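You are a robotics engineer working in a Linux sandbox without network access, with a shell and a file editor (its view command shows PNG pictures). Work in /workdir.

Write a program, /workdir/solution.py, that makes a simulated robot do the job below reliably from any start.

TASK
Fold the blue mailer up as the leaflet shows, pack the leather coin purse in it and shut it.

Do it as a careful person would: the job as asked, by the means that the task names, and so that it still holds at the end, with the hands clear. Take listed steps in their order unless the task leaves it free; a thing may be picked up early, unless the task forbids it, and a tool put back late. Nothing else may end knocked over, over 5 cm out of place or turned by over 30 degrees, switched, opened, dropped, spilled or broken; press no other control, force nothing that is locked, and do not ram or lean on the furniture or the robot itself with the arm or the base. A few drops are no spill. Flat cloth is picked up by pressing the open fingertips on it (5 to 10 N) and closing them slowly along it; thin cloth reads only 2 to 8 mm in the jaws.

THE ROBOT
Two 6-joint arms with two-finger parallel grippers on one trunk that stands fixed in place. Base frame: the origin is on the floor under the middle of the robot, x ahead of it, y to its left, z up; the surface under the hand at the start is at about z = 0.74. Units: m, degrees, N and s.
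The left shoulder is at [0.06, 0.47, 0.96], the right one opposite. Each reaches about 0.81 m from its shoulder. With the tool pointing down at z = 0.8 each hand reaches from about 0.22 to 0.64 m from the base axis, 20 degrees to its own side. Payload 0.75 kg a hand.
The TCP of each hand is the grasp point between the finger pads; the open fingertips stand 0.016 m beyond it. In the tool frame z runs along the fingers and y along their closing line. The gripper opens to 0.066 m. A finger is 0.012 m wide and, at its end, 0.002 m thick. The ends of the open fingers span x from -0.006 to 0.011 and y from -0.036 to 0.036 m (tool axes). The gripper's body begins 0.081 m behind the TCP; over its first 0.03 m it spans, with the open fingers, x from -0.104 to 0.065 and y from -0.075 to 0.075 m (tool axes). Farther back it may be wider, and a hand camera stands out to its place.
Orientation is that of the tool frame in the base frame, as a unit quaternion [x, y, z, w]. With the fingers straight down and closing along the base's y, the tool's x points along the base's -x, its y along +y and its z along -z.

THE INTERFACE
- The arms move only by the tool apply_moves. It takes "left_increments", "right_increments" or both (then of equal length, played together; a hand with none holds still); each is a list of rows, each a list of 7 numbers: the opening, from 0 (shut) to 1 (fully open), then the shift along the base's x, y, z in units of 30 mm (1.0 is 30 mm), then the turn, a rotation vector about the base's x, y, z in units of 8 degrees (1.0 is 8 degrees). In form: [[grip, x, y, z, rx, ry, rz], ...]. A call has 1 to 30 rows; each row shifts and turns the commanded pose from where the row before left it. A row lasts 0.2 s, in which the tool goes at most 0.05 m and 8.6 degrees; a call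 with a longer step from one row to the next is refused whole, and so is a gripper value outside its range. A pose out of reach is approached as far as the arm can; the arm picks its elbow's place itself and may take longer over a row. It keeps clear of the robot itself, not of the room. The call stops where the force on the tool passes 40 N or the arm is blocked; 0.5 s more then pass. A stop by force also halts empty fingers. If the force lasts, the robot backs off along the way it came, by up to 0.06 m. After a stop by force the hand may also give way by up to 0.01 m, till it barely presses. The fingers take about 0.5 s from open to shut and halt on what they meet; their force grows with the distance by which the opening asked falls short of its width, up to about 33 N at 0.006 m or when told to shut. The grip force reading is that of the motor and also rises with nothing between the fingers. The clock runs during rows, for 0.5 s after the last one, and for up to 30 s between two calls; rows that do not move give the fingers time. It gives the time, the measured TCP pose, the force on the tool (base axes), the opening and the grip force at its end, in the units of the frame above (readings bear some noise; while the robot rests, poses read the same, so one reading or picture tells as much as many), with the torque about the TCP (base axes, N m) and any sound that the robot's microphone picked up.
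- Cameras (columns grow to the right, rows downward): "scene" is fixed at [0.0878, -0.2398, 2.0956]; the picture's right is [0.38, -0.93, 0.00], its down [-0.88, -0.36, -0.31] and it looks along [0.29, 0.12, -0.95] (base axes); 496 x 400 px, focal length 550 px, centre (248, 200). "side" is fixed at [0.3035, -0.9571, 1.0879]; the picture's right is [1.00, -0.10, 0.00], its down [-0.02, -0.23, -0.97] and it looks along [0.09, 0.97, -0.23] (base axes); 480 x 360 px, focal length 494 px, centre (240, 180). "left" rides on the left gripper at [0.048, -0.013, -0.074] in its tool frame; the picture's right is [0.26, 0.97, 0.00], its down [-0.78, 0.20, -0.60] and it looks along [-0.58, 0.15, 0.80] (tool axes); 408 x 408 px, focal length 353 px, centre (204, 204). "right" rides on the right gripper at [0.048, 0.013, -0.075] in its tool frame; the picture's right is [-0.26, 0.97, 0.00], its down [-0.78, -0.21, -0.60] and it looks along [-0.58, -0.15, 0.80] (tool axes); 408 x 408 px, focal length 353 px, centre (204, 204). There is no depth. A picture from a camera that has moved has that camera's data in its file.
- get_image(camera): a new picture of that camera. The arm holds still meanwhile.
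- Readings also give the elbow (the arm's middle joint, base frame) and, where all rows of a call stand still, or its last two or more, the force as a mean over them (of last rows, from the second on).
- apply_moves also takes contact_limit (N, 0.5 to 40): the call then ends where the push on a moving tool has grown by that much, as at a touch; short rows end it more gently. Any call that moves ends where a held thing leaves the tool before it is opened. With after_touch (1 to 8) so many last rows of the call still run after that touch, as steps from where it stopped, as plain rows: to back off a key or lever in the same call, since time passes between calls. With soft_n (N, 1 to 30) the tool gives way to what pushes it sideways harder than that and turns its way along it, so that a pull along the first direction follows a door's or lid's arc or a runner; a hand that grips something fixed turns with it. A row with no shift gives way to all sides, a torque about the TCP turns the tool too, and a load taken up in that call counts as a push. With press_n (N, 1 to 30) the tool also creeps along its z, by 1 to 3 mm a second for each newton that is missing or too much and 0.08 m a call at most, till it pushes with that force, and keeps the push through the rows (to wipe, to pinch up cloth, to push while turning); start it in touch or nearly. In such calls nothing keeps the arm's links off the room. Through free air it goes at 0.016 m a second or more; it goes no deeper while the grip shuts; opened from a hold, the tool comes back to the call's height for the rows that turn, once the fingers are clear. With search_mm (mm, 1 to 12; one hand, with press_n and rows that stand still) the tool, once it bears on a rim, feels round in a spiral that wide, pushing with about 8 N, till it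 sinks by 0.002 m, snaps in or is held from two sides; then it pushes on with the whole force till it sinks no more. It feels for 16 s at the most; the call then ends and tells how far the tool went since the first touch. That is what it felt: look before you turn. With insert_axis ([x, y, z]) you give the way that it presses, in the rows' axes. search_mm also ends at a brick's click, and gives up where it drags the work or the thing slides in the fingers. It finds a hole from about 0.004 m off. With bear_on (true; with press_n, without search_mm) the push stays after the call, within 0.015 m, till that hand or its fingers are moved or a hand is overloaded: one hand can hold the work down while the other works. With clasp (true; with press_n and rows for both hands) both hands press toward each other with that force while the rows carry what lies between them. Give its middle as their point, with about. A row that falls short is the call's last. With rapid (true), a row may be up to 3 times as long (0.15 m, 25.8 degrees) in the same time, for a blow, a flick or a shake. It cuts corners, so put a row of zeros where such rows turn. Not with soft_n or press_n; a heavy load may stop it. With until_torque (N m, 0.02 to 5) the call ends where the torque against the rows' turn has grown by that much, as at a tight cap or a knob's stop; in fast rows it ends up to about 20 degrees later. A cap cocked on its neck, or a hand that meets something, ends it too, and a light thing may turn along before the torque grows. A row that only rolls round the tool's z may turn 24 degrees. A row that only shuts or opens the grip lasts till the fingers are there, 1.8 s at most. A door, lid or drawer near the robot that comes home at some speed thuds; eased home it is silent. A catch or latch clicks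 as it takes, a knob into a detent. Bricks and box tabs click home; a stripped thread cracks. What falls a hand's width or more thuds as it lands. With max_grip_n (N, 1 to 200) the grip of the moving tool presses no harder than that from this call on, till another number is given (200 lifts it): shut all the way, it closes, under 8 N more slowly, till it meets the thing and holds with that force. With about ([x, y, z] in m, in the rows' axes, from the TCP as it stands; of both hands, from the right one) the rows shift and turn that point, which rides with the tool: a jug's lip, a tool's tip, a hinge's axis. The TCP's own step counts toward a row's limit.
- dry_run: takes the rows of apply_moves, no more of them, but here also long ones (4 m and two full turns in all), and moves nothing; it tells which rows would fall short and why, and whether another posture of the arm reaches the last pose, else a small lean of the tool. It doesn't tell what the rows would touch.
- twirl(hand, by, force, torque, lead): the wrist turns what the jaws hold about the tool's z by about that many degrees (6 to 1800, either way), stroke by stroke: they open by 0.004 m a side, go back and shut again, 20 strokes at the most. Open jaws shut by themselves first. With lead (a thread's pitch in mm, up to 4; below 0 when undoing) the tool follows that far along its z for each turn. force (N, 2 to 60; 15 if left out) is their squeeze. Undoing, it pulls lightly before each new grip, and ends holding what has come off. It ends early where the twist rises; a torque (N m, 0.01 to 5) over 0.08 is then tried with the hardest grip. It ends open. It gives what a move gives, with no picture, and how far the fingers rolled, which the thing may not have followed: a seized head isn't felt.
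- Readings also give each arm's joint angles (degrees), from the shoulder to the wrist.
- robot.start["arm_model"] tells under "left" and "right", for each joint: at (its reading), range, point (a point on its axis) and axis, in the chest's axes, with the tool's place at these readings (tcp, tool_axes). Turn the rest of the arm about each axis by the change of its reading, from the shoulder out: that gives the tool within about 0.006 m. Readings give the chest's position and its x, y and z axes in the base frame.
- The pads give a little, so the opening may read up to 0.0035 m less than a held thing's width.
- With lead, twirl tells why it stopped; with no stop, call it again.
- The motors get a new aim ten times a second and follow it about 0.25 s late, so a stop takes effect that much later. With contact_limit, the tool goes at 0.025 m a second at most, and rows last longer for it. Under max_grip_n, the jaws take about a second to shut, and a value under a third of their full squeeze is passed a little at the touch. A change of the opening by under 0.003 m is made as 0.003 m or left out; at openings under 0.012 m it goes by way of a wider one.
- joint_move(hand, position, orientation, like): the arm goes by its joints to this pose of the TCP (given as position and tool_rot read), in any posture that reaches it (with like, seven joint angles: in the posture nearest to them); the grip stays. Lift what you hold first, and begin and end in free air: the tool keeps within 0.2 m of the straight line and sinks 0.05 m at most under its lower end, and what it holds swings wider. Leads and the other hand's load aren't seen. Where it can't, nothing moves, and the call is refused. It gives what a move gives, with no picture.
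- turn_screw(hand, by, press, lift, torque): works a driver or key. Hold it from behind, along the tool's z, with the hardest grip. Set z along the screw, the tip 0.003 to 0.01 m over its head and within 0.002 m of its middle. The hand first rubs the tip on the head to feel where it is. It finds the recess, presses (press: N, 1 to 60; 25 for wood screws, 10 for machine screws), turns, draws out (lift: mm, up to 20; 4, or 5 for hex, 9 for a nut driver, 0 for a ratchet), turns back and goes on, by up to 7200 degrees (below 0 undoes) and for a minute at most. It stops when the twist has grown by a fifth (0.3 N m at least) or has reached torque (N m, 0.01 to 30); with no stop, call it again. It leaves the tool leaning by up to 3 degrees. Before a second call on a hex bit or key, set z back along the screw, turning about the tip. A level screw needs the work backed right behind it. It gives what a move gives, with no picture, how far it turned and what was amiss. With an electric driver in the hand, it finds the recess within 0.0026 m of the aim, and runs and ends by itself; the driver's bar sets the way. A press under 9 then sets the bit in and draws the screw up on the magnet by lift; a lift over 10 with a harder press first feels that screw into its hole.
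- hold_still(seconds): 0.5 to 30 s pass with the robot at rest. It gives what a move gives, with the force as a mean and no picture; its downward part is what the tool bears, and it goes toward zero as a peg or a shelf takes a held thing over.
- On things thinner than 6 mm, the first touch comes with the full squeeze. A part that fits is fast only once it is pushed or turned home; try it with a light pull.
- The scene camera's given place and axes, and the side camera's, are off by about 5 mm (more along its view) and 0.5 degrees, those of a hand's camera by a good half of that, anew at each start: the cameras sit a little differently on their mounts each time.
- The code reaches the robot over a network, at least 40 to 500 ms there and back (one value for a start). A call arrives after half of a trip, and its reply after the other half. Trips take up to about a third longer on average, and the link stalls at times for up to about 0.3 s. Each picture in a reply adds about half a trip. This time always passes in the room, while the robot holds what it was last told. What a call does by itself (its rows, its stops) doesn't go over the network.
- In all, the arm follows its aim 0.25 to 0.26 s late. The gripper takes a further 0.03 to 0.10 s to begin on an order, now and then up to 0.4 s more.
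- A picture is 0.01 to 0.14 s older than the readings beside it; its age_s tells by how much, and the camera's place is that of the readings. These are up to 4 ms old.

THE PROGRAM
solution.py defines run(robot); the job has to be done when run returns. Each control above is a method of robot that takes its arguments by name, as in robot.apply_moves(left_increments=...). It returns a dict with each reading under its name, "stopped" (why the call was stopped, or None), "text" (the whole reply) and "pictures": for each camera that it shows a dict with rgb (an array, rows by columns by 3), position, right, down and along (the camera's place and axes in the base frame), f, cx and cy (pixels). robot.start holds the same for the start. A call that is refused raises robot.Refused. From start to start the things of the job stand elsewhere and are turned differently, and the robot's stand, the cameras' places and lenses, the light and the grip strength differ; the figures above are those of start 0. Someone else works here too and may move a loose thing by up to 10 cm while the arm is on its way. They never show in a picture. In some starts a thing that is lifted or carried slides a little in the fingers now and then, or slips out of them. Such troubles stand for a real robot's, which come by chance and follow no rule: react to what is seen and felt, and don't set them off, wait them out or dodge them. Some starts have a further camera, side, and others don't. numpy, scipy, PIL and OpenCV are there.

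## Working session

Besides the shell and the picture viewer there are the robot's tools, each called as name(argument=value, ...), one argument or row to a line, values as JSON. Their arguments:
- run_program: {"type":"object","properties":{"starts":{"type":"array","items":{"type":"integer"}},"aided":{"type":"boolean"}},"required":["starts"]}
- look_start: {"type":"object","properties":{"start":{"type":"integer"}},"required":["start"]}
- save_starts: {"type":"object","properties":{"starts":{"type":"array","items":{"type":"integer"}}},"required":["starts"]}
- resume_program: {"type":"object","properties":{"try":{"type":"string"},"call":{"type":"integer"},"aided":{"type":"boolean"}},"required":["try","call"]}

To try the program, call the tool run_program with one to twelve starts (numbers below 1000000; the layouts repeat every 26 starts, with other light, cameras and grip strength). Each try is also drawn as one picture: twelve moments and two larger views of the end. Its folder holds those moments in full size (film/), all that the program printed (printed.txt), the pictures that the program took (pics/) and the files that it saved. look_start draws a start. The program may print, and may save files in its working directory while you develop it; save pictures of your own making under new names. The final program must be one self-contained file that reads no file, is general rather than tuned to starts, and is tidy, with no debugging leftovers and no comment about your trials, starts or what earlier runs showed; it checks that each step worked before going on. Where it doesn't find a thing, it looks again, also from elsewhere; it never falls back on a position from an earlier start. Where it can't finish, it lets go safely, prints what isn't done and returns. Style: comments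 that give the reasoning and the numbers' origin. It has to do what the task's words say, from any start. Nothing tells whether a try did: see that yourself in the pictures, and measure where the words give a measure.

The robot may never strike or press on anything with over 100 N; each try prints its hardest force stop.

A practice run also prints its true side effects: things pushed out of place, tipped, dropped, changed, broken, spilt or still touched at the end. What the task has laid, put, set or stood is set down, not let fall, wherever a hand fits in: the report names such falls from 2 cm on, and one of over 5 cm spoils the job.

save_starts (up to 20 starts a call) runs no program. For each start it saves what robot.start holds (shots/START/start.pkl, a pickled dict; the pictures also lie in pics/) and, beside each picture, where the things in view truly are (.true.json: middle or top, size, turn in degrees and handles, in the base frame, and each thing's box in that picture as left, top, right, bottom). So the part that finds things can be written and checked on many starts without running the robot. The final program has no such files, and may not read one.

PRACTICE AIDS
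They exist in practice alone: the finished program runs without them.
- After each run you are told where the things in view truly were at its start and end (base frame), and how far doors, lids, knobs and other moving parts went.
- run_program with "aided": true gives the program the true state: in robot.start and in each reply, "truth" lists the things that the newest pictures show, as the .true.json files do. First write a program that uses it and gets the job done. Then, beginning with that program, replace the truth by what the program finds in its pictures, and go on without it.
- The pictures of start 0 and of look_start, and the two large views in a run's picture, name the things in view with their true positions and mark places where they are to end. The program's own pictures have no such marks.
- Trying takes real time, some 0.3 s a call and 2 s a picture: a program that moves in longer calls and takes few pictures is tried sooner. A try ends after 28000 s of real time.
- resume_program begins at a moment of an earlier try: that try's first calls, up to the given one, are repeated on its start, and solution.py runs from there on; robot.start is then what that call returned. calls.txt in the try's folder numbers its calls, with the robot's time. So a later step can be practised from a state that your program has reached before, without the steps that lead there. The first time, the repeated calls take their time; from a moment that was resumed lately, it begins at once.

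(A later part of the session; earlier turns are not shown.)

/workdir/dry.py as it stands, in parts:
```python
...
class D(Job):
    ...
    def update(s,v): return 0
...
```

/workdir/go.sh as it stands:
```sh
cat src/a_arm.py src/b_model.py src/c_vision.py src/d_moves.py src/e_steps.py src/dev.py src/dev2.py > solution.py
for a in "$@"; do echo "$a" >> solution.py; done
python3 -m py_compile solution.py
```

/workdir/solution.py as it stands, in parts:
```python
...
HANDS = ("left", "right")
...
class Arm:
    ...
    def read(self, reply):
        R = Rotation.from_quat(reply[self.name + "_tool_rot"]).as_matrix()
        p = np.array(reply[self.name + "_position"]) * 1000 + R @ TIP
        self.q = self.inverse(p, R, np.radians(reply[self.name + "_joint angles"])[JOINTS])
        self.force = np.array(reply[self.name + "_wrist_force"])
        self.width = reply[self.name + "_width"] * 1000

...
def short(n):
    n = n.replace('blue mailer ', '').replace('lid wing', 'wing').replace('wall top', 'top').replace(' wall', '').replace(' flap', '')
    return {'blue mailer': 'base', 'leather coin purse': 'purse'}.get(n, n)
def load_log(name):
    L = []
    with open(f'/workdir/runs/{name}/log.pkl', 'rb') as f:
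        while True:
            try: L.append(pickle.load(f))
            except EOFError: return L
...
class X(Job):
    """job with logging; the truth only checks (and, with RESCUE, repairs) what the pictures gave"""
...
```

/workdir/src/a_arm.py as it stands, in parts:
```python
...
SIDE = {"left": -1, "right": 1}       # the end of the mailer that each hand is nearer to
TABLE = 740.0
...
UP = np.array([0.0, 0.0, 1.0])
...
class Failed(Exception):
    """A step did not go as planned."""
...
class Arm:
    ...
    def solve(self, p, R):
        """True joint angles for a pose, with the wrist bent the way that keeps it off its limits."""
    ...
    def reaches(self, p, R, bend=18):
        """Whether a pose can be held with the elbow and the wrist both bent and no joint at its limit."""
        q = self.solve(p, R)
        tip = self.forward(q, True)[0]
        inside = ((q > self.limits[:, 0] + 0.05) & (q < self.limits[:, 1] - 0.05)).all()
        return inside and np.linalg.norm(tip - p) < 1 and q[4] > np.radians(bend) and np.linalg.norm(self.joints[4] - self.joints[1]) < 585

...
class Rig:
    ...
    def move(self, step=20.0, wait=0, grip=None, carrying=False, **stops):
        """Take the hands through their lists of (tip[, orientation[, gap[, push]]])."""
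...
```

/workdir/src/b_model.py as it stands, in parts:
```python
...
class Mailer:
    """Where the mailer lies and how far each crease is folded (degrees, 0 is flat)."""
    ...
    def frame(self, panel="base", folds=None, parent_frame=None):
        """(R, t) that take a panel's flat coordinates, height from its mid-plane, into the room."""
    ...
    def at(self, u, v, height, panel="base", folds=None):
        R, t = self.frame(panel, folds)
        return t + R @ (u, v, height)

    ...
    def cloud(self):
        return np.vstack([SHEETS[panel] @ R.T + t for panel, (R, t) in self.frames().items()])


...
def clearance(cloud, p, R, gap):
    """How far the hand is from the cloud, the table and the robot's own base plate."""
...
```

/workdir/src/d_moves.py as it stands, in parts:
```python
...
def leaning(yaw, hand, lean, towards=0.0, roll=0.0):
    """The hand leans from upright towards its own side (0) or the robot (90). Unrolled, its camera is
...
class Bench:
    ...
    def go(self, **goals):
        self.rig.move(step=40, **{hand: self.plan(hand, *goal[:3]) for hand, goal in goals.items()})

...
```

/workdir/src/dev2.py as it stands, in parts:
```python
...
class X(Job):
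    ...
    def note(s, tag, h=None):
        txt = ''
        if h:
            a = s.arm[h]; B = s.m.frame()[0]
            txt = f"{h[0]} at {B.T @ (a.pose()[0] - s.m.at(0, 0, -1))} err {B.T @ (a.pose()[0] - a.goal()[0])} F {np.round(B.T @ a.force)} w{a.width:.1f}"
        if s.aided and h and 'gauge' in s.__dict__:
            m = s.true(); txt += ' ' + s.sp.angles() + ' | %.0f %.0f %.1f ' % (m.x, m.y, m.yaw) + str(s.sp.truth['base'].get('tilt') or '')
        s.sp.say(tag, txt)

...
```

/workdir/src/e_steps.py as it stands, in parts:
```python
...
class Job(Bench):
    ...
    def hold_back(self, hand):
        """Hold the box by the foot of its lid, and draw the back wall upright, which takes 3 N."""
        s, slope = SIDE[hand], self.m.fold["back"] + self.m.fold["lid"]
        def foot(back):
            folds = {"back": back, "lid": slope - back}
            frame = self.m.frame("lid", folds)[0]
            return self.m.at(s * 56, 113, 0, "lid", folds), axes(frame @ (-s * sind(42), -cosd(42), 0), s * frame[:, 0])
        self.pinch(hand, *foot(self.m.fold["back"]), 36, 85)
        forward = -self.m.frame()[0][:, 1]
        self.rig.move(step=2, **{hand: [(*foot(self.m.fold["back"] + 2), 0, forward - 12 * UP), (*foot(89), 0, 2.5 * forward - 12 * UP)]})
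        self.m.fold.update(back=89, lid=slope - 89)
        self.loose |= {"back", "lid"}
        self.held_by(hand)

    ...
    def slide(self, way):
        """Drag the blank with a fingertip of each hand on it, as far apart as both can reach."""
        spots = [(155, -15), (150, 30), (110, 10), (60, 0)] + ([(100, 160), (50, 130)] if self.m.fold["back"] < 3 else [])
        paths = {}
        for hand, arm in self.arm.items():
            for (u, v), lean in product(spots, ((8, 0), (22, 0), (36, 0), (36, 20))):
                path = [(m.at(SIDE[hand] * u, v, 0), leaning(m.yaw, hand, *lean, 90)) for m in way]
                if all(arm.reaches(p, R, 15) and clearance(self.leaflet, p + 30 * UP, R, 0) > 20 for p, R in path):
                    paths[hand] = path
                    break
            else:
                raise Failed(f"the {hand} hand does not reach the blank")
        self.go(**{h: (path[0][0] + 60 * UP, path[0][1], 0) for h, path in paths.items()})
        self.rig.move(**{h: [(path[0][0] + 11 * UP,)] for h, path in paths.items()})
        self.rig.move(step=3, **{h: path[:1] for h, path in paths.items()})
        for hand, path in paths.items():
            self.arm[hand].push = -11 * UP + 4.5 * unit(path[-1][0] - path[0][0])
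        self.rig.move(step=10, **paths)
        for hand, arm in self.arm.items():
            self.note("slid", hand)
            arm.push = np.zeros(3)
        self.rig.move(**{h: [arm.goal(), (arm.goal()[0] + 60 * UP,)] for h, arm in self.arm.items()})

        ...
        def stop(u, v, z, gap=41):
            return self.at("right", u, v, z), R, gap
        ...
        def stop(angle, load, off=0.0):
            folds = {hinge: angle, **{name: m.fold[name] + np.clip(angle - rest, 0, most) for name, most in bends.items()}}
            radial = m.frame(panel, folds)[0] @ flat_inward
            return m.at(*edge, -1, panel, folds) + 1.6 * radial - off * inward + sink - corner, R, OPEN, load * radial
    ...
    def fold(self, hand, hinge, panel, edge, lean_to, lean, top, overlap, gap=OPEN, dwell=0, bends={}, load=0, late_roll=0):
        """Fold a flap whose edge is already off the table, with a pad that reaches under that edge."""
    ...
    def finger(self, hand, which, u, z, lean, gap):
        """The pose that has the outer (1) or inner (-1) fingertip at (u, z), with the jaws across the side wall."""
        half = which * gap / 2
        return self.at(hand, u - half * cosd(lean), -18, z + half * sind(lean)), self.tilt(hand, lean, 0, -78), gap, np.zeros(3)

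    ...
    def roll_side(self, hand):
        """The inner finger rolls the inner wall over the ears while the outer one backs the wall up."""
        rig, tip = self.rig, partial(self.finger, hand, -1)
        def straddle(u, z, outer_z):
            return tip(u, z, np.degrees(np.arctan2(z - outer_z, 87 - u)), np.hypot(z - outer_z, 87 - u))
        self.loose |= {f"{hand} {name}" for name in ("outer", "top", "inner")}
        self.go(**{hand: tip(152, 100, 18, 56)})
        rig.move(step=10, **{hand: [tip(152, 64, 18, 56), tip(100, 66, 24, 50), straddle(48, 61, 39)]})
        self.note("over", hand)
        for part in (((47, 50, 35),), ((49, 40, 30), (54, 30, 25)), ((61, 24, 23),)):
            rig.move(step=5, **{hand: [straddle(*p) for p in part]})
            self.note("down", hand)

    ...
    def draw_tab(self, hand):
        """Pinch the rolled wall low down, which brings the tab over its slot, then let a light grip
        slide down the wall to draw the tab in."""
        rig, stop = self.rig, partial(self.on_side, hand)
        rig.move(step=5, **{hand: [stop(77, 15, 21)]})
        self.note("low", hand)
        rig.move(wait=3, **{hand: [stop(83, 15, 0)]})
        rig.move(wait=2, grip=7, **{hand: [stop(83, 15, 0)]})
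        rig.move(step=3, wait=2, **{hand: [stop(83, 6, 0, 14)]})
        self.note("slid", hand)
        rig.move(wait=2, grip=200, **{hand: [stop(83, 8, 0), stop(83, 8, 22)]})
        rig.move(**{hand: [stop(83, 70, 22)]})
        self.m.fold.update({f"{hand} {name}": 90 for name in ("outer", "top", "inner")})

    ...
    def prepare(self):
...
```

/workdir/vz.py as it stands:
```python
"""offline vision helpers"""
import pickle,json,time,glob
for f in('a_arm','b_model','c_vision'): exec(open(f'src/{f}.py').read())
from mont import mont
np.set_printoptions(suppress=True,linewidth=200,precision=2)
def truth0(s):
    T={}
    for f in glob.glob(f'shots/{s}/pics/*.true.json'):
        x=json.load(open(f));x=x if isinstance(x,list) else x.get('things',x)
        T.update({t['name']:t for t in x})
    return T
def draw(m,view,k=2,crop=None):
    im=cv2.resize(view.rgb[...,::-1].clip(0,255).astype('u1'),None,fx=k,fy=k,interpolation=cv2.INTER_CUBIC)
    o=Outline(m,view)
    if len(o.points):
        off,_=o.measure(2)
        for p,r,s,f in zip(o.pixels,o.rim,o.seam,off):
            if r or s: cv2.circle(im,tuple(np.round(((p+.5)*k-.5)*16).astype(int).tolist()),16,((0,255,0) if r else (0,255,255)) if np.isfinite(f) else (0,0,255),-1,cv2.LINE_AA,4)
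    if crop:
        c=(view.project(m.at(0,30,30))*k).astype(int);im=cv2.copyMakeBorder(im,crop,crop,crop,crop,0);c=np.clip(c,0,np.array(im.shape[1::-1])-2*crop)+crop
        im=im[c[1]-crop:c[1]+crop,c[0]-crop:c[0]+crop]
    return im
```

```bash
cd /workdir && grep places runs/064_start2/out.txt runs/064_start4/out.txt | cut -c1-120; ls runs/064_start2/pics | sed -n '1,400p' | awk -F_ '$1>=122 && $1<=142' | tr '\n' ' '; ls runs/064_start2/film; cat > tj.py <<'E'
import sys,pickle,numpy as np
exec(open('/workdir/solution.py').read().split('RESCUE = True')[0])
L=load_log(sys.argv[1]); a,b=map(int,sys.argv[2].split('-'))
for n,name,kw,r in L[1:]:
    if a<=n<=b:
        t={short(t['name']):t for t in r.get('truth',[])}
        s=' '.join(f"{k}={t[k]['now']:.0f}" for k in sys.argv[3:] if k in t)
        print(n,name,*[f"{h[0]}{len(kw.get(h+'_increments',[]))}"+str(np.round(np.array(r[h+'_position'])*1000-(0,0,740)))+str(np.round(Rotation.from_quat(r[h+'_tool_rot']).as_matrix()[:,2],2)) for h in HANDS if h+'_position' in r and h+'_increments' in kw],kw.get('camera',''),s, np.round(np.array(t['base']['centre'][:2])*1000) if 'base' in t else '')
E
python3 tj.py 064_start2 122-134 back lid tuck
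```

```text
runs/064_start2/out.txt:51 places [307.  40. 307.  40. 410.   0. 400.   0.] [-1.4 -0.  -0.3  5.   1.8 -2.1 -3.2 -2.3 -0.
runs/064_start4/out.txt:50 places [320  40 320  40 410   0 400   0] [ 1.   0.1  0.2 -1.7 -1.2 -0.  -1.2  2.8 -0.7] [ 0.3
128_scene.json 128_scene.png 129_left.json 129_left.png 130_right.json 130_right.png 135_scene.json 135_scene.png 136_left.json 136_left.png 00_0s.png
01_73s.png
02_110s.png
03_205s.png
04_341s.png
05_425s.png
06_532s.png
07_579s.png
08_669s.png
09_786s.png
10_821s.png
11_839s.png
122 apply_moves l17[308. 295. 163.][ 0.1 -0.1 -1. ] r17[ 304. -198.  171.][-0.   0.2 -1. ]  tuck=1 [298.  47.]
123 get_image scene tuck=1 [298.  47.]
124 get_image left tuck=1 [298.  47.]
125 get_image right tuck=1 [298.  47.]
126 apply_moves l15[298. 200.  74.][ 0.  -0.1 -1. ] r15[ 320. -107.   79.][ 0.   0.2 -1. ]  lid=8 [298.  47.]
127 apply_moves l3[294. 199.  27.][ 0.  -0.1 -1. ] r3[ 323. -104.   38.][ 0.   0.2 -1. ]  back=54 [299.  50.]
128 apply_moves l4[294. 199.  16.][ 0.  -0.1 -1. ] r4[ 320. -106.   22.][ 0.   0.2 -1. ]  back=29 [298.  50.]
129 apply_moves l16[404. 156.  16.][ 0.1 -0.1 -1. ] r16[ 450. -152.   20.][ 0.   0.2 -1. ]  back=54 [410.  10.]
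130 apply_moves l4[404. 157.  74.][ 0.1 -0.1 -1. ] r4[ 450. -151.   81.][ 0.   0.2 -1. ]  lid=46 [410.  10.]
131 apply_moves l17[395. 250. 164.][ 0.1 -0.1 -1. ] r17[ 392. -244.  170.][ 0.   0.2 -1. ]  tuck=1 [410.  10.]
132 get_image scene tuck=1 [410.  10.]
133 get_image left tuck=1 [410.  10.]
134 get_image right tuck=1 [410.  10.]
```

```bash
cd /workdir && sed -n '/===== 9 /,/===== 11/p' runs/064_start4/out.txt | grep -v "TEXT" | cut -c1-190 | head -36; echo;  sed -n '/===== 11 /,/===== 12/p' runs/064_start11/out.txt | grep -v "TEXT" | cut -c1-190; echo; sed -n '/===== 10 /,/===== 11/p' runs/064_start10/out.txt | grep -v "TEXT" | cut -c1-190; grep -h "gauge" runs/064_start{4,11}/out.txt | cut -c1-200
```

```text
280 ===== 9 the right wall up t=609
284 hold l at [-28.8 -50.2  26.2] err [ 2.2  1.  -2.8] F [-1. -3. 13.] w1.6 back=78 front=89 LO=31 | 416 6 -91.3 
286 look [0.9 0.5 0.3] RFE+5 RBE+4 |  0.3s
290 engaged r at [150.7 -23.4   2.5] err [-0.3 -0.4  0.1] F [13. -5.  8.] w65.9  | 416 6 -91.3 
291 peeled r at [122.7 -23.5  61.5] err [-1.1 -0.5  1.1] F [ 6. -3. -6.] w65.9 RI=14 RO=17 RT=32 | 417 7 -91.0 
297 engaged r at [144.9 -25.3   3.2] err [-6.1 -2.3  0.8] F [12. -7.  6.] w65.9 RI=3 RO=-0 RT=16 | 417 7 -91.1 
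298 peeled r at [133.4 -27.5  43.2] err [-4.3 -4.5 -0.8] F [ 3. -1. -8.] w65.6 RI=6 RO=17 RT=22 | 417 8 -90.8 
299 up r at [ 51.9 -17.1  66.5] err [ 3.4  0.9 -4. ] F [ 15. -11.   2.] w50.2 RBE=93 RFE=96 RI=8 RO=91 RT=42 | 417 8 -90.9 
306 look [0.1 1.1 0.1] RFE+5 | RBE=87 RFE=84 RI=2 RO=48 RT=20 1.2s
306 ===== 10 the left wall rolled and locked t=659
310 hold r at [60.5 56.2 60.7] err [ 4.5  1.  -1.7] F [-7. 11.  4.] w1.4 back=83 front=87 lid=-3 | 413 3 -90.5 
312 look [-0.5  1.6  0.1] RFE+5 |  1.6s
314 over l at [-67.5 -17.5  48.9] err [-0.   0.5 -1.1] F [-9. -9.  4.] w44.6 back=84 front=84 LFE=90 LI=12 LO=90 LT=64 lid=-5 | 413 3 -90.5 
315 down l at [-66.7 -16.3  42.6] err [0.3 1.7 0.1] F [-12. -10.   4.] w41.6 LBE=93 LFE=92 LI=14 LT=78 | 412 3 -90.3 
316 down l at [-69.2 -15.7  30.1] err [1.3 2.3 2.6] F [-11. -10.   4.] w33.5 LBE=96 LFE=95 LI=36 LT=90 | 412 2 -90.3 
317 down l at [-72.4 -17.6  24.8] err [1.6 0.4 1.3] F [-10. -10.   4.] w27.3 LBE=89 LFE=89 LI=53 LO=88 LT=94 | 413 1 -90.1 
318 low l at [-74.8 -15.5  16.2] err [ 2.2 -1.5  1.2] F [-11. -11.   4.] w19.2 LI=67 LT=95 | 412 2 -90.4 
321 slid l at [-80.9 -13.8  15.3] err [2.2 0.2 9.3] F [-1. -4. 27.] w7.0 LI=108 LO=90 LT=73 | 412 3 -90.9 
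326 look [-0.6  1.9  0.1] LFE-6 LBE+7 RFE+5 | LBE=87 LI=62 LO=52? LT=51? 1.2s
332 look [0.5 1.5 0.1] LBE+7 RFE+4 | back=81? LFE=83 lid=-2? 1.9s
335 look [0.5 1.4 0.1] LBE+7 RFE+4 |  0.4s
339 hold r at [59.8 53.  61. ] err [ 3.8 -1.8 -1.6] F [-9. 17.  4.] w1.4 back=85 lid=-4 | 403 -2 -89.9 
341 look [ 0.   2.3 -0. ] LBE+7 RFE+4 |  1.6s
343 over l at [-63.9 -17.2  58.2] err [3.6 0.8 8.2] F [-14. -15.  15.] w45.1 LBE=100 LFE=95 LO=91 | 402 -3 -89.6 
344 down l at [-62.7 -16.5  55.1] err [ 4.3  1.5 12.6] F [-13. -14.  17.] w42.1 LBE=117 LFE=104 | 403 -4 -89.5 
345 down l at [-62.9 -16.6  50.5] err [ 7.6  1.4 23. ] F [-18. -17.  25.] w34.0 LBE=146 LFE=120 LI=58 LO=93 LT=47 | 404 -6 -89.5 
346 down l at [-64.2 -16.4  48.6] err [ 9.8  1.6 25.1] F [-19. -17.  25.] w27.0 LBE=159 LFE=122 | 405 -7 -89.3 
347 MISHAP the move was stopped in row 2 (left hand): the force on the tool passed its limit at 40 N (the readings are from after the stop); the commanded pose is now the measured one 
357 look [ 0.5  1.2 -0. ] RFE+4 | back=81? front=81? LBE=93 LFE=81 LO=54 lid=-0? 1.9s
361 hold r at [58.9 51.1 60.3] err [ 2.9 -3.5 -2.2] F [-9. 16.  3.] w1.4 back=86 LT=46? lid=-4 | 397 -11 -89.3 
363 look [ 0.3  2.  -0.2] RFE+3 |  1.7s
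365 over l at [-64.4 -17.5  58.4] err [3.1 0.5 8.4] F [-15. -14.  15.] w44.6 LBE=101 LFE=93 LO=91 LT=48 | 395 -12 -88.8 
366 down l at [-63.1 -17.   55.2] err [ 3.9  1.  12.7] F [-15. -12.  17.] w41.8 LBE=129 LFE=102 | 396 -13 -88.8 
367 down l at [-63.2 -16.7  50.6] err [ 7.3  1.3 23.1] F [-20. -16.  25.] w34.0 LBE=155 LFE=112 LO=93 | 396 -14 -88.7 
368 down l at [-64.6 -16.4  48.8] err [ 9.4  1.6 25.3] F [-18. -17.  26.] w27.0 LBE=160 LFE=116 | 398 -16 -88.7 
369 MISHAP the move was stopped in row 2 (left hand): the force on the tool passed its limit at 40 N (the readings are from after the stop); the commanded pose is now the measured one 

333 ===== 11 the right wall rolled and locked t=740
337 hold l at [-31.2 -51.9  27.4] err [-0.2 -0.7 -1.6] F [-5. -4. 16.] w1.7  | 407 -4 -90.0 
339 look [ 1.   0.6 -0. ]  |  0.2s
341 over r at [ 69.7 -15.9  49.1] err [ 2.2  2.1 -0.9] F [ 11. -10.   7.] w45.2 RBE=90 RFE=90 RI=6 RO=90 RT=68 | 407 -4 -90.0 
342 down r at [ 70.1 -14.5  42.8] err [3.1 3.5 0.3] F [ 12. -10.   5.] w42.7 RI=8 RT=81 | 407 -4 -90.0 
343 down r at [ 73.  -15.1  28.7] err [2.5 2.9 1.2] F [11. -6.  5.] w33.4 RI=27 RT=100 | 408 -4 -89.7 
344 down r at [ 76.4 -14.4  26.8] err [2.4 3.6 3.3] F [ 16. -12.   9.] w24.9 RI=43 | 409 -3 -89.3 
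346 low r at [ 76.1 -14.7  14.3] err [-0.9 -0.7 -0.7] F [-9.  6.  2.] w21.0 RI=60 | 408 -1 -89.2 
349 MISHAP the move was stopped in row 5 (right hand): the force on the tool passed its limit at 40 N (the readings are from after the stop); the commanded pose is now the measured one 
359 look [ 0.7  0.5 -0. ] RO-6 | back=89? RI=92 RT=87 1.0s
363 hold l at [-30.6 -52.6  26.5] err [ 0.4 -1.4 -2.5] F [-0. -3. 13.] w1.6  | 405 -2 -89.6 
365 look [0.5 1.2 0.2] RFE-4 RO-6 |  0.3s
367 pressed r at [ 82.8 -14.4  48.5] err [-0.2 -0.4 -0.5] F [-10.   9.  25.] w1.9 RI=83 RT=96 | 405 -1 -89.7 
370 pressed r at [ 82.6 -14.9  48.5] err [-0.5 -0.9 -0.5] F [-12.  12.  31.] w1.8  | 405 -1 -89.7 
377 look [0.4 0.5 0. ] RFE-5 |  0.7s
380 look [ 0.8  0.5 -0. ]  |  0.4s
380 ===== 12 the tuck flap folded t=821

308 ===== 10 the left wall rolled and locked t=669
312 hold r at [59.6 53.  60.3] err [ 3.6 -2.  -2.2] F [-10.  15.   4.] w1.3 back=85 LT=32? lid=-5 | 405 -5 -88.9 
314 look [-0.2  0.4  0. ]  |  1.1s
316 over l at [-67.8 -16.3  50.8] err [-0.3  1.7  0.8] F [-8. -6.  6.] w44.9 LBE=90 LFE=90 LI=11 LO=90 LT=60 | 404 -6 -88.4 
317 down l at [-67.5 -15.9  44.4] err [-0.5  2.1  1.9] F [-11.  -7.   5.] w42.1 LI=13 LT=72 | 404 -6 -88.3 
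318 down l at [-69.6 -15.4  31.1] err [0.9 2.6 3.6] F [-12.  -8.   7.] w33.8 LBE=96 LFE=95 LI=25 LT=95 | 404 -7 -88.2 
319 down l at [-72.6 -16.1  26.7] err [1.4 1.9 3.2] F [-12.  -8.   6.] w24.3 LBE=94 LI=48 | 405 -8 -87.7 
320 low l at [-73.4 -14.5  18.1] err [ 3.6 -0.5  3.1] F [-11.  -8.   4.] w19.5 LBE=90 LFE=90 LI=58 LT=100 | 405 -9 -87.6 
323 slid l at [-83.6 -17.6   0.1] err [-0.6 -3.6 -5.9] F [ 7.  4. 12.] w7.7 back=87 LI=94 LT=87 | 403 -5 -88.9 
327 pressed l at [-84.9 -12.6  47.7] err [-1.9  1.4 -1.3] F [-5. -4. 19.] w3.2 front=88? LI=86 LT=93 lid=-7 | 402 -6 -88.0 
334 look [-0.6 -0.2 -0. ]  | lid=-2? 2.2s
337 look [-0.6  0.  -0.1]  |  0.4s
337 ===== 11 the right wall rolled and locked t=711
49 gauged 20 [0.6 0.9 2.2 1.2 1.2 1.6 0.8 1.3 1.6 1.6 2.  0.5 0.8 0.9 0.6 0.6 1.4 0.7 0.9 0.9] 
54 gauge -0.3497687490993684 [ 1.  -0.1  0. ]
47 gauged 20 [1.2 1.  0.7 1.  0.6 1.3 0.9 1.  0.8 0.9 0.7 1.  1.  1.  0.7 1.1 0.7 0.7 1.3 2. ] 
52 gauge 0.02941912858885587 [-0.3 -0.3  0. ]
```

```bash
cd /workdir && cat > sl.py <<'E'
import sys,pickle,numpy as np
exec(open('/workdir/solution.py').read().split('RESCUE = True')[0])
for run in sys.argv[1:]:
    L=load_log(run)[1:]
    for i,(n,name,kw,r) in enumerate(L):
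        if kw.get('max_grip_n',200)<100:
            h=[h for h in HANDS if h+'_increments' in kw][0]; o=[]
            for (n2,name2,kw2,r2) in L[i-2:i+6]:
                if h+'_increments' not in kw2: continue
                t={short(t['name']):t.get('now') for t in r2.get('truth',[])}
                f=lambda k:'%.0f'%t[h+' '+k] if h+' '+k in t else '?'
                o.append(f"{'*' if 'click' in r2['text'] else ''}z{r2[h+'_position'][2]*1000-756:.0f} w{r2[h+'_width']*1000:.1f} g{r2[h+'_grasp_force']:.0f} F{r2[h+'_wrist_force'][2]:.0f} {f('top')}/{f('inner')}")
            print(run[2:3]+run[9:],h[0],' | '.join(o[:4]), 'late click' if not any('*' in x for x in o[:4]) else '')
E
python3 sl.py 063_start{0,3,8,12} 064_start{1,4,6,7,10,11,14}
```

```text
30 l z17 w20.3 g1 F5 100/59 | z18 w6.7 g33 F-5 70/110 | z18 w7.4 g9 F-6 70/110 | *z3 w7.7 g6 F18 87/94 
30 r z18 w19.4 g3 F8 100/59 | z19 w7.0 g21 F-3 72/108 | z19 w7.0 g21 F-4 72/108 | *z18 w7.0 g21 F31 86/94 
33 l z17 w19.2 g3 F6 100/58 | z17 w6.8 g33 F-4 71/110 | z17 w7.4 g9 F-4 71/110 | *z-1 w7.7 g6 F13 88/92 
33 r z16 w20.1 g2 F10 101/57 | z16 w7.0 g22 F-6 72/108 | z16 w7.0 g21 F-4 72/108 | *z14 w7.2 g22 F32 89/91 
38 l z19 w20.9 g0 F4 100/58 | z19 w6.8 g33 F-4 70/110 | z19 w7.2 g9 F-5 70/110 | *z3 w7.6 g6 F16 87/93 
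38 r z16 w20.9 g2 F6 100/58 | z17 w6.8 g33 F-4 70/110 | z17 w7.2 g9 F-5 70/110 | *z2 w8.0 g8 F15 88/92 
312 l z21 w20.7 g2 F5 100/58 | z22 w7.0 g21 F-4 71/109 | z22 w7.0 g21 F-5 71/109 | *z18 w7.0 g20 F27 86/95 
312 r z20 w21.1 g1 F5 100/59 | z20 w6.6 g28 F-7 70/110 | z20 w7.4 g9 F-5 70/110 | *z4 w7.8 g8 F13 88/93 
41 l z16 w22.4 g1 F5 99/60 | z17 w6.9 g23 F-0 71/109 | z18 w7.3 g8 F0 71/109 | *z3 w7.6 g6 F18 88/92 
41 r z19 w22.4 g1 F4 99/60 | z20 w6.9 g23 F-1 71/109 | z20 w7.3 g8 F-2 71/109 | *z6 w7.9 g6 F11 86/95 
44 l z18 w19.2 g1 F4 95/67 | z17 w6.7 g25 F-6 71/110 | z17 w6.7 g25 F-6 71/110 | z17 w7.0 g25 F27 73/108 late click
46 l z20 w19.6 g2 F6 100/57 | z21 w6.8 g27 F-5 72/108 | z21 w6.8 g26 F-5 72/108 | z20 w6.8 g27 F30 74/106 late click
46 r z15 w20.3 g3 F3 100/60 | z16 w6.8 g28 F-5 72/108 | z16 w6.8 g29 F-7 72/109 | z16 w6.8 g29 F30 74/107 late click
47 l z13 w22.4 g2 F6 99/60 | z12 w6.8 g27 F-5 70/110 | z12 w7.2 g9 F-4 70/110 | *z-0 w7.6 g8 F16 86/95 
47 r z17 w20.8 g3 F6 100/58 | z18 w6.8 g27 F-6 70/110 | z18 w7.2 g8 F-7 71/110 | *z4 w7.6 g8 F15 87/94 
410 l z19 w19.5 g1 F4 100/58 | z20 w6.8 g34 F-5 70/110 | z20 w7.3 g9 F-6 70/110 | *z1 w7.7 g7 F12 87/94 
410 r z17 w21.7 g2 F0 99/61 | z17 w6.8 g33 F-2 70/110 | z17 w7.3 g9 F-1 70/110 | *z3 w7.7 g7 F14 88/92 
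411 l z16 w20.2 g1 F6 100/59 | z17 w7.0 g17 F-3 73/107 | z17 w7.0 g17 F-5 73/107 | *z15 w7.2 g18 F27 86/94 
411 r z17 w21.0 g1 F2 100/60 | z17 w6.8 g29 F-5 71/109 | z17 w7.4 g7 F-5 71/109 | *z4 w7.7 g5 F2 87/93 
414 l z17 w19.7 g1 F5 100/59 | z18 w6.7 g33 F-6 71/109 | z18 w7.3 g9 F-6 71/109 | *z1 w7.7 g7 F15 89/91 
414 r z19 w20.0 g4 F10 101/57 | z19 w7.0 g18 F-0 72/108 | z19 w7.0 g18 F-1 72/108 | *z17 w7.1 g19 F31 87/93 
```

```bash
cd /workdir && python3 - <<'E'
s=open('src/e_steps.py').read()
old=s[s.index('        spots = [(155, -15)'):s.index('        self.go(**{h: (path[0][0] + 60 * UP')]
new='''        spots = [(155, -15), (150, 30), (110, 10), (60, 0)] + ([(100, 160), (50, 130)] if self.m.fold["back"] < 3 else [])
        raised = self.m.cloud()
        raised = raised[raised[:, 2] > TABLE + 30]
        paths = {}
        for hand, arm in self.arm.items():
            for (u, v), lean in product(spots, ((8, 0, 90), (0, 0, 90), (22, 0, 90), (36, 0, 90), (36, 20, 90), (0, 0, 0), (22, 0, 0))):
                path = [(m.at(SIDE[hand] * u, v, 0), leaning(m.yaw, hand, *lean)) for m in way]
                if clearance(raised, path[0][0] + 12 * UP, path[0][1], 0) > 10 and all(
                        arm.reaches(p, R, 15) and clearance(self.leaflet, p + 30 * UP, R, 0) > 20 for p, R in path):
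                    paths[hand] = path
                    break
            else:
                raise Failed(f"the {hand} hand does not reach the blank")
'''
s=s.replace(old,new)
old=s[s.index('        rig.move(wait=2, grip=7'):s.index('        rig.move(**{hand: [stop(83, 70, 22)]})')]
new='''        # The wall is 1 mm thicker than it reads in a full squeeze; asked for 1.5 mm less, the jaws press with 8 N.
        light = self.arm[hand].width - 0.5
        rig.move(wait=4, **{hand: [stop(83, 15, light)]})
        self.note("light", hand)
        rig.move(step=3, wait=2, **{hand: [stop(83, 6, light, 14)]})
        self.note("slid", hand)
        rig.move(wait=2, **{hand: [stop(83, 8, light), stop(83, 8, 22)]})
'''
s=s.replace(old,new)
old='''        self.go(**{hand: tip(152, 100, 18, 56)})
        rig.move(step=10, **{hand: [tip(152, 64, 18, 56), tip(100, 66, 24, 50), straddle(48, 61, 39)]})
'''
new='''        if self.m.fold[hand + " inner"] < 30:
            way = [tip(152, 100, 18, 56), tip(152, 64, 18, 56), tip(100, 66, 24, 50)]
        else:
            # A wall that has sprung open again is curled and low, so the outer finger has to come in lower.
            way = [tip(118, 96, 40, 62), tip(92, 65, 40, 62), tip(66, 63, 38, 54)]
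        self.go(**{hand: way[0]})
        rig.move(step=10, **{hand: [*way[1:], straddle(48, 61, 39)]})
'''
assert old in s
s=s.replace(old,new)
s=s.replace("forward - 12 * UP), (*foot(89), 0, 2.5 * forward - 12 * UP)","forward - 16 * UP), (*foot(89), 0, 2.5 * forward - 16 * UP)")
open('src/e_steps.py','w').write(s)
s=open('src/dev2.py').read()
s=s.replace('''w{a.width:.1f}"''','''w{a.width:.1f} g{s.rig.reply[h + '_grasp_force']:.0f}"''')
open('src/dev2.py','w').write(s)
E
sh go.sh RESCUE=False; cat t5.py | head -60
```

```text
exec(open('dry.py').read())
import sys
for n in map(int,sys.argv[1:]):
    j=D(n);j.prepare();out=f'{n} {np.round(j.places).ravel()}'+j.report('aside')
    try:
        for h in ():
            V=j.viewpoints(h,10);out+=f' v{len(V)}'
            for p in V: j.go(**{h:p})
            j.aside()
        out+=j.report('cal');j.look()
        j.park_purse();out+=j.report('park');j.look()
        j.bring(*j.places[0]);out+=j.report('slide')
        j.lift_lid();out+=j.report('lift');j.look()
        j.bring(*j.places[1]);j.back_wall();out+=j.report('back');j.look();j.bring(*j.places[2]);out+=j.report('slide2')
        j.crease_front();out+=j.report('crease');j.look();j.lift_front();out+=j.report('lf');j.look();j.front_wall();out+=j.report('fw');j.look()
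        j.bring(*j.places[3]);out+=j.report('slide3')
        for h in HANDS: j.ears(h);out+=j.report('ears'+h[0]);j.look()
        for h in HANDS: j.raise_side(h);out+=j.report("raise"+h[0]);j.look()
        for h in HANDS: j.side_wall(h);out+=j.report("side"+h[0]);j.look()
        j.m.fold.update(back=90,front=90);j.crease_tuck();out+=j.report('tuck');j.look()
        for h in HANDS: j.wing(h);out+=j.report('wing'+h[0]);j.look()
        j.open_lid();out+=j.report('open');j.look();j.pack();out+=j.report('pack');j.look();j.shut();out+=j.report('shut')
    except Failed as e: out+=' FAILED '+str(e)
    print(out,flush=True)
```

```bash
cd /workdir && cat > t8.py <<'E'
exec(open('dry.py').read())
j=D(2);j.prepare();j.leaflet=j.leaflet+(30,0,0)
class Stop(Exception): pass
def go(**g): raise Stop(g)
j.go=go
for x in (265,280,295,310,330,370):
  o=''
  for y,yaw in ((25,-84),(40,-90),(55,-96),(25,-96),(55,-84)):
    j.m=Mailer(x,y,yaw);j.m.fold.update(back=85,lid=9)
    way=[Mailer(*p) for p in np.linspace((x,y,yaw),(410,0,-90),6)]
    try: j.slide(way)
    except Stop as e:
        B=j.m.frame()[0]
        o+=' | '+' '.join('%s%d,%d/%.0f%s'%(h[0],*np.abs((B.T@(g[0]-j.m.at(0,0,0)))[:2]).round(),np.degrees(np.arccos(-g[1][2,2])),'' if abs(g[1][0,0])>.8 else 'u') for h,g in e.args[0].items())
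    except Failed as e: o+=' | '+str(e)[4:9]+' none'
  print(x,o)
E
python3 t8.py
```

```text
265  | l150,30/36 r155,15/36 | l150,30/36 r150,30/36 | l155,15/36 r150,30/36 | l155,15/36 r150,30/36 | l150,30/36 r155,15/36
280  | l150,30/36 r155,15/8 | l150,30/36 r150,30/36 | l155,15/8 r150,30/36 | l155,15/8 r150,30/36 | l150,30/36 r155,15/8
295  | l150,30/36 r155,15/8 | l155,15/8 r155,15/8 | l155,15/8 r150,30/36 | l155,15/8 r150,30/36 | l150,30/36 r155,15/8
310  | l155,15/8 r155,15/8 | l155,15/8 r155,15/8 | l155,15/8 r155,15/8 | l155,15/8 r155,15/8 | l155,15/8 r155,15/8
330  | l155,15/8 r155,15/8 | l155,15/8 r155,15/8 | l155,15/8 r155,15/8 | l155,15/8 r155,15/8 | l155,15/8 r155,15/8
370  | l155,15/8 r155,15/8 | l155,15/8 r155,15/8 | l155,15/8 r155,15/8 | l155,15/8 r155,15/8 | l155,15/8 r155,15/8
```

```bash
cd /workdir && python3 - <<'E'
s=open('src/e_steps.py').read()
s=s.replace("((8, 0, 90), (0, 0, 90), (22, 0, 90), (36, 0, 90), (36, 20, 90), (0, 0, 0), (22, 0, 0))","((8, 0), (22, 0), (36, 0), (36, 20))").replace("leaning(m.yaw, hand, *lean)) for m in way]","leaning(m.yaw, hand, *lean, 90)) for m in way]")
open('src/e_steps.py','w').write(s)
open('sab.py','w').write('''
_dt = Job.draw_tab
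def draw_tab(s, hand):
    if hand in s.__dict__.setdefault('sab', set()): return _dt(s, hand)
    s.sab.add(hand); stop = partial(s.on_side, hand)
    s.rig.move(step=5, **{hand: [stop(77, 19, 21)]}); s.rig.move(wait=3, **{hand: [stop(83, 21, 0)]})
    s.rig.move(wait=2, **{hand: [stop(83, 21, 22)]}); s.rig.move(**{hand: [stop(83, 70, 22)]})
    s.m.fold.update({f"{hand} {name}": 90 for name in ("outer", "top", "inner")})
X.draw_tab = draw_tab
''')
E
sh go.sh RESCUE=False "RESUME=('064_start4',306)" UNTIL=12; cat sab.py >> solution.py
```

```text
(no output)
```

resume_program(
  try="064_start4",
  call=306,
  aided=true,
)

```text
start 4: the program ran to its end; ended at 853 s after 94 calls; force stops 0; side effects: none; picture: runs/065_start4/film.png
truly, at the start (base frame, m): blue mailer middle [0.264, 0.137, 0.741], turned -106.0 degrees; leather coin purse middle [0.351, -0.083, 0.752], turned 165.0 degrees; blue mailer inside top [0.267, 0.136, 0.742], turned -106.0 degrees; blue mailer right lid wing middle [0.383, 0.006, 0.741], turned to 0.0 degrees (shut 90.0, open 0.0); blue mailer right back ear middle [0.306, 0.015, 0.741], turned to 0.0 degrees (shut 90.0, open 0.0); blue mailer right inner wall middle [0.219, -0.02, 0.741], turned to 0.0 degrees (shut 90.0, open 0.0); blue mailer right wall top middle [0.226, 0.005, 0.741], turned to 0.0 degrees (shut 90.0, open 0.0); blue mailer left inner wall middle [0.308, 0.295, 0.741], turned to 0.0 degrees (shut 90.0, open 0.0); blue mailer right outer wall middle [0.233, 0.03, 0.741], turned to -0.0 degrees (shut 90.0, open 0.0); blue mailer left wall top middle [0.301, 0.27, 0.741], turned to -0.0 degrees (shut 90.0, open 0.0); blue mailer left outer wall middle [0.294, 0.244, 0.741],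 turned to -0.0 degrees (shut 90.0, open 0.0); blue mailer lid middle [0.407, 0.097, 0.741], turned to -0.0 degrees (shut 90.0, open 0.0); blue mailer left back ear middle [0.363, 0.219, 0.741], turned to 0.0 degrees (shut 90.0, open 0.0); blue mailer back wall middle [0.336, 0.117, 0.741], turned to -0.0 degrees (shut 90.0, open 0.0); blue mailer tuck flap middle [0.474, 0.078, 0.741], turned to -0.0 degrees (shut 90.0, open 0.0); blue mailer left front ear middle [0.222, 0.259, 0.741], turned to -0.0 degrees (shut 90.0, open 0.0)
truly, at the end (base frame, m): blue mailer middle [0.379, -0.013, 0.741], turned -90.0 degrees; leather coin purse middle [0.496, -0.339, 0.752], turned 90.0 degrees; blue mailer inside top [0.383, -0.013, 0.742], turned -90.0 degrees; blue mailer right inner wall middle [0.378, -0.144, 0.802], turned to 1.4 degrees (shut 90.0, open 0.0); blue mailer right wall top middle [0.378, -0.134, 0.779], turned to 19.6 degrees (shut 90.0, open 0.0); blue mailer right lid wing middle [0.439, -0.107, 0.84], turned to -0.3 degrees (shut 90.0, open 0.0); blue mailer left wall top middle [0.379, 0.105, 0.78], turned to 50.7 degrees (shut 90.0, open 0.0); blue mailer left lid wing middle [0.439, 0.081, 0.84], turned to 0.3 degrees (shut 90.0, open 0.0); blue mailer left inner wall middle [0.379, 0.084, 0.792], turned to 57.2 degrees (shut 90.0, open 0.0); blue mailer right outer wall middle [0.378, -0.116, 0.759], turned to 46.7 degrees (shut 90.0, open 0.0); blue mailer right front ear middle [0.346, -0.099, 0.766], turned to 83.4 degrees (shut 90.0, open 0.0); blue mailer left outer wall middle [0.379, 0.09, 0.759], turned to 48.2 degrees (shut 90.0, open 0.0); blue mailer right back ear middle [0.41, -0.098, 0.765], turned to 87.0 degrees (shut 90.0,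 open 0.0); blue mailer left front ear middle [0.346, 0.075, 0.766], turned to 81.2 degrees (shut 90.0, open 0.0); blue mailer left back ear middle [0.41, 0.072, 0.765], turned to 88.0 degrees (shut 90.0, open 0.0); blue mailer tuck flap middle [0.446, -0.013, 0.908], turned to 0.5 degrees (shut 90.0, open 0.0)
truly, parts that move: blue mailer right lid wing turns from 90 (shut) to 0 (open) degrees: 0 at the start, -0.3 to 0 on the way, -0.3 at the end; blue mailer right back ear turns from 90 (shut) to 0 (open) degrees: 0 at the start, -11.9 to 146.4 on the way, 87 at the end; blue mailer right inner wall turns from 90 (shut) to 0 (open) degrees: 0 at the start, 0 to 13.8 on the way, 1.4 at the end; blue mailer right wall top turns from 90 (shut) to 0 (open) degrees: 0 at the start, -0.1 to 41.9 on the way, 19.6 at the end; blue mailer left inner wall turns from 90 (shut) to 0 (open) degrees: 0 at the start, -0.9 to 109.9 on the way, 57.2 at the end; blue mailer right outer wall turns from 90 (shut) to 0 (open) degrees: -0 at the start, -0.1 to 90.9 on the way, 46.7 at the end; blue mailer left wall top turns from 90 (shut) to 0 (open) degrees: -0 at the start, -0.1 to 95 on the way, 50.7 at the end; blue mailer left outer wall turns from 90 (shut) to 0 (open) degrees: -0 at the start, -0 to 90.6 on the way, 48.2 at the end
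While getting the left wall rolled and locked: the left hand could not reach
While getting the left wall rolled and locked: the left hand could not reach
While getting the left wall rolled and locked: the left hand could not reach
```

```bash
cd /workdir; cut -c1-200 runs/065_start4/out.txt | head -30; cat dry.py | head -70
```

```text
306 resumed /workdir/runs/064_start4/state306.key
306 ===== 10 the left wall rolled and locked t=0
310 hold r at [61.5 54.4 60.4] err [ 5.5 -0.8 -2.1] F [-10.  17.   8.] w1.4 g33 back=85 front=87 LBE=91 LFE=81? LI=7 LO=32? LT=35? lid=-5 RBE=87 RFE=84 RO=47 RT=20 | 413 2 -90.4 
312 look [-0.   1.8  0. ] RFE+5 | LT=38? 0.9s
314 over l at [-67.7 -16.9  49.2] err [-0.2  1.1 -0.8] F [-10. -10.   4.] w44.6 g0 front=83? LFE=90 LI=11 LO=90 LT=64 | 413 2 -90.1 
315 down l at [-66.8 -16.4  42.9] err [0.2 1.6 0.4] F [-11. -10.   4.] w41.6 g1 back=86 LI=14 LT=78 | 413 2 -90.1 
316 down l at [-68.8 -15.6  30. ] err [1.7 2.4 2.5] F [-11.  -9.   6.] w33.5 g1 LI=34 LT=92 | 413 1 -90.1 
317 down l at [-71.7 -18.2  24.5] err [ 2.3 -0.2  1. ] F [-12. -10.   3.] w25.9 g0 LBE=89 LI=58 LO=88 | 413 -1 -89.5 
324 look [ 0.4  2.7 -0.2] back+4 lid-5 LBE+6 RFE+5 | back=77 front=85 LBE=88 LFE=82? LO=51? LT=50? lid=2 0.7s
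330 look [0.4 1.1 0. ] LBE+6 RFE+5 |  1.3s
333 look [0.5 1.2 0. ] LBE+6 RFE+4 |  0.2s
337 hold r at [61.  53.9 59. ] err [ 5.  -1.2 -3.4] F [-8. 12.  6.] w1.4 g33 back=84 lid=-4 | 397 -2 -89.6 
339 look [-0.4  1.8 -0.1] LBE+7 RFE+4 |  0.9s
343 TEXT ['left hand out of reach, approached as far as the arm can: row 9 (row 9: joint 6 at its end (1 is at the shoulder); short by 0.007 m and 3.0 degrees)']
343 MISHAP the left hand could not reach 
345 TEXT ['left hand out of reach, approached as far as the arm can: row 3 (row 3: joint 6 at its end (1 is at the shoulder); short by 0.01 m and 1.0 degrees)']
355 look [0.4 0.7 0. ] LBE+7 RFE+4 | lid=-0? 0.8s
359 hold r at [58.  50.6 61. ] err [ 2.  -3.  -1.7] F [-9. 14.  5.] w1.4 g32 back=89 lid=-4 | 393 -7 -88.9 
361 look [-0.1  1.5 -0.1] LBE+7 RFE+4 |  1.0s
365 TEXT ['left hand out of reach, approached as far as the arm can: row 9 (row 9: joint 6 at its end (1 is at the shoulder); short by 0.008 m and 3.0 degrees)']
365 MISHAP the left hand could not reach 
367 TEXT ['left hand out of reach, approached as far as the arm can: row 4 (row 4: joint 6 at its end (1 is at the shoulder); short by 0.01 m and 1.0 degrees)']
377 look [ 0.3  0.8 -0. ] LBE+6 RFE+3 | back=86? lid=-2? 1.1s
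381 hold r at [58.3 47.8 60.6] err [ 2.3 -5.8 -2.1] F [-9. 12.  4.] w1.4 g33 back=90 lid=-4 | 384 -11 -89.9 
383 look [-0.1  1.2 -0. ] LBE+6 |  1.2s
387 TEXT ['left hand out of reach, approached as far as the arm can: row 9 (row 9: joint 6 at its end (1 is at the shoulder); short by 0.008 m and 3.0 degrees)']
387 MISHAP the left hand could not reach 
389 TEXT ['left hand out of reach, approached as far as the arm can: row 3 (row 3: joint 6 at its end (1 is at the shoulder); short by 0.01 m and 1.0 degrees)']
399 look [0.8 0.7 0.1] LBE+6 | back=85? front=82? LO=48 lid=-0? 1.1s
399 FAILED four attempts did not get the left wall rolled and locked
"""design-time dry run: executes Job steps on a fake rig"""
import pickle
exec(open('vz.py').read());exec(open('src/d_moves.py').read());exec(open('src/e_steps.py').read())
class FakeRobot:
    Refused=ZeroDivisionError
    def __init__(s,st): s.start=st
    def hold_still(s,**k): pass
class FakeRig(Rig):
    def __init__(s,st): super().__init__(FakeRobot(st));s.log=[]
    def jump(s,h,*a): s.arm[h].exact=True
    def move(s,step=20.,wait=0,grip=None,carrying=0,**stops):
        s.clicks+=grip==7
        paths={h:s.path(h,v,step) for h,v in stops.items()}
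        for k in range(max(map(len,paths.values()))):
            for h,p in paths.items():
                a=s.arm[h];t=p[min(k,len(p)-1)];a.row(*t);a.q=a.aim.copy();a.width=48 if t[2] else 2
            s.log.append({h:(*s.arm[h].goal(),s.arm[h].gap,np.degrees(s.arm[h].aim),h in paths) for h in HANDS})
class D(Job):
    def __init__(s,n):
        st=pickle.load(open(f'shots/{n}/start.pkl','rb'));Job.__init__(s,FakeRobot(st));s.rig=FakeRig(st);s.arm=s.rig.arm;T=truth0(n)
        b,p=T['blue mailer'],T['leather coin purse'];s.m=Mailer(*np.array(b['centre'][:2])*1000,b['yaw']);s.purse=np.r_[np.array(p['centre'][:2])*1000,p['yaw']]
        s.leaflet=leaflet_foot(View(st['pictures']['scene'],np.eye(4)))
    def view(s,c): return None
    def update(s,v): return 0
    def survey(s): s.aside()
    def spot_purse(s,*a): return s.purse
    def draw_purse(s): Job.draw_purse(s);s.purse=s.purse+75*np.r_[unit(np.array([60,-470])-s.purse[:2]),0];print('(drawn)',end='')
    def note(s,*a): pass
    def packed(s): return True
    def report(s,tag):
        L=s.rig.log;s.rig.log=[];txt=''
        if not L: return ''
        leaf=np.vstack([s.leaflet+(0.72*z,0,z) for z in range(0,260,8)])
        hh=min(clearance(hand_cloud(*r['left'][:3]),r['right'][0]+0,*r['right'][1:3]) if 0 else hhc(r) for r in L[::3])
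        if hh<15: txt+=f' hh{hh:.0f}'
        for h in HANDS:
            M=[r[h] for r in L if r[h][4]]
            if not M: continue
            Q=np.array([r[3] for r in M]);w=0
            for q in Q[::2]: s.arm[h].forward(np.radians(q),True);w=max(w,np.linalg.norm(s.arm[h].joints[4]-s.arm[h].joints[1]))
            lc=min(part_room(leaf,*r[:3]) for r in M[::2]);pl=min(np.maximum(c[:,0]-PLATE[0],c[:,2]-PLATE[1]).min() for c in (hand_cloud(*r[:3]) for r in M[::3]))
            if Q[:,4].min()<15: txt+=f' {h[0]}q5 {Q[:,4].min():.0f}'
            if abs(Q[:,[3,5]]).max()>170: txt+=f' {h[0]}q46 {abs(Q[:,[3,5]]).max():.0f}'
            if w>583: txt+=f' {h[0]}w{w:.0f}'
            if lc<15: txt+=f' {h[0]}leaf{lc:.0f}'
            if pl<5: txt+=f' {h[0]}plate{pl:.0f}'
        return f' [{tag}:{txt}]' if txt else ''
def part_room(cloud,p,R,gap):
    local=(cloud-p)@R
    return min((local@f[:,:3].T+f[:,3]).max(1).min() for _,f in hand_parts(round(gap)))
def hhc(r): return part_room(hand_cloud(*r['left'][:3]),*r['right'][:3])
```

```bash
cd /workdir && cat > t8.py <<'E'
exec(open('dry.py').read())
j=D(2)
print(np.degrees(j.arm['left'].limits).round().tolist())
for x,y,yaw in ((350,0,-90),(380,-15,-90),(380,15,-90),(400,0,-84),(400,0,-96),(420,-15,-96),(420,15,-84)):
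    j.m=Mailer(x,y,yaw);o=''
    for h in HANDS:
        for a in ((48,61,29.4,45),(69,61,30,66),(85,90,30,66),(100,66,24,50),(152,64,18,56),(92,65,40,62)):
            p,R,*_=j.finger(h,-1,*a);o+=' %d/%d'%tuple(np.degrees(j.arm[h].solve(p,R))[[4,5]])
        o+=' |'
    print(x,y,yaw,o)
E
python3 t8.py
```

```text
[[-175.0, 175.0], [-104.0, 70.0], [2.0, 178.0], [-175.0, 175.0], [-105.0, 126.0], [-175.0, 175.0]]
350 0 -90  27/-157 26/-167 29/-163 30/-152 32/-148 30/157 | 27/-157 26/-167 29/-163 30/-152 32/-148 30/157 |
380 -15 -90  31/-153 30/-162 33/-160 33/-150 35/-147 31/164 | 30/-159 30/-169 33/-166 33/-156 35/-153 33/159 |
380 15 -90  30/-159 30/-169 33/-166 33/-156 35/-153 33/159 | 31/-153 30/-162 33/-160 33/-150 35/-147 31/164 |
400 0 -84  28/-149 26/-159 29/-156 30/-145 33/-142 28/163 | 38/-162 37/-169 40/-167 40/-159 42/-158 39/166 |
400 0 -96  38/-162 37/-169 40/-167 40/-159 42/-158 39/166 | 28/-149 26/-159 29/-156 30/-145 33/-142 28/163 |
420 -15 -96  41/-158 40/-165 43/-164 43/-157 44/-156 41/171 | 30/-152 29/-161 32/-159 32/-149 34/-146 30/164 |
420 15 -84  30/-152 29/-161 32/-159 32/-149 34/-146 30/164 | 41/-158 40/-165 43/-164 43/-157 44/-156 41/171 |
```

```bash
cd /workdir && sed -i 's/way = \[tip(118, 96, 40, 62), tip(92, 65, 40, 62), tip(66, 63, 38, 54)\]/way = [tip(84, 88, 27, OPEN), tip(69, 58, 27, OPEN), tip(54, 61, 28, 62)]/' src/e_steps.py && sh go.sh RESCUE=False "RESUME=('064_start4',306)" UNTIL=12; cat sab.py >> solution.py
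```

```text
(no output)
```

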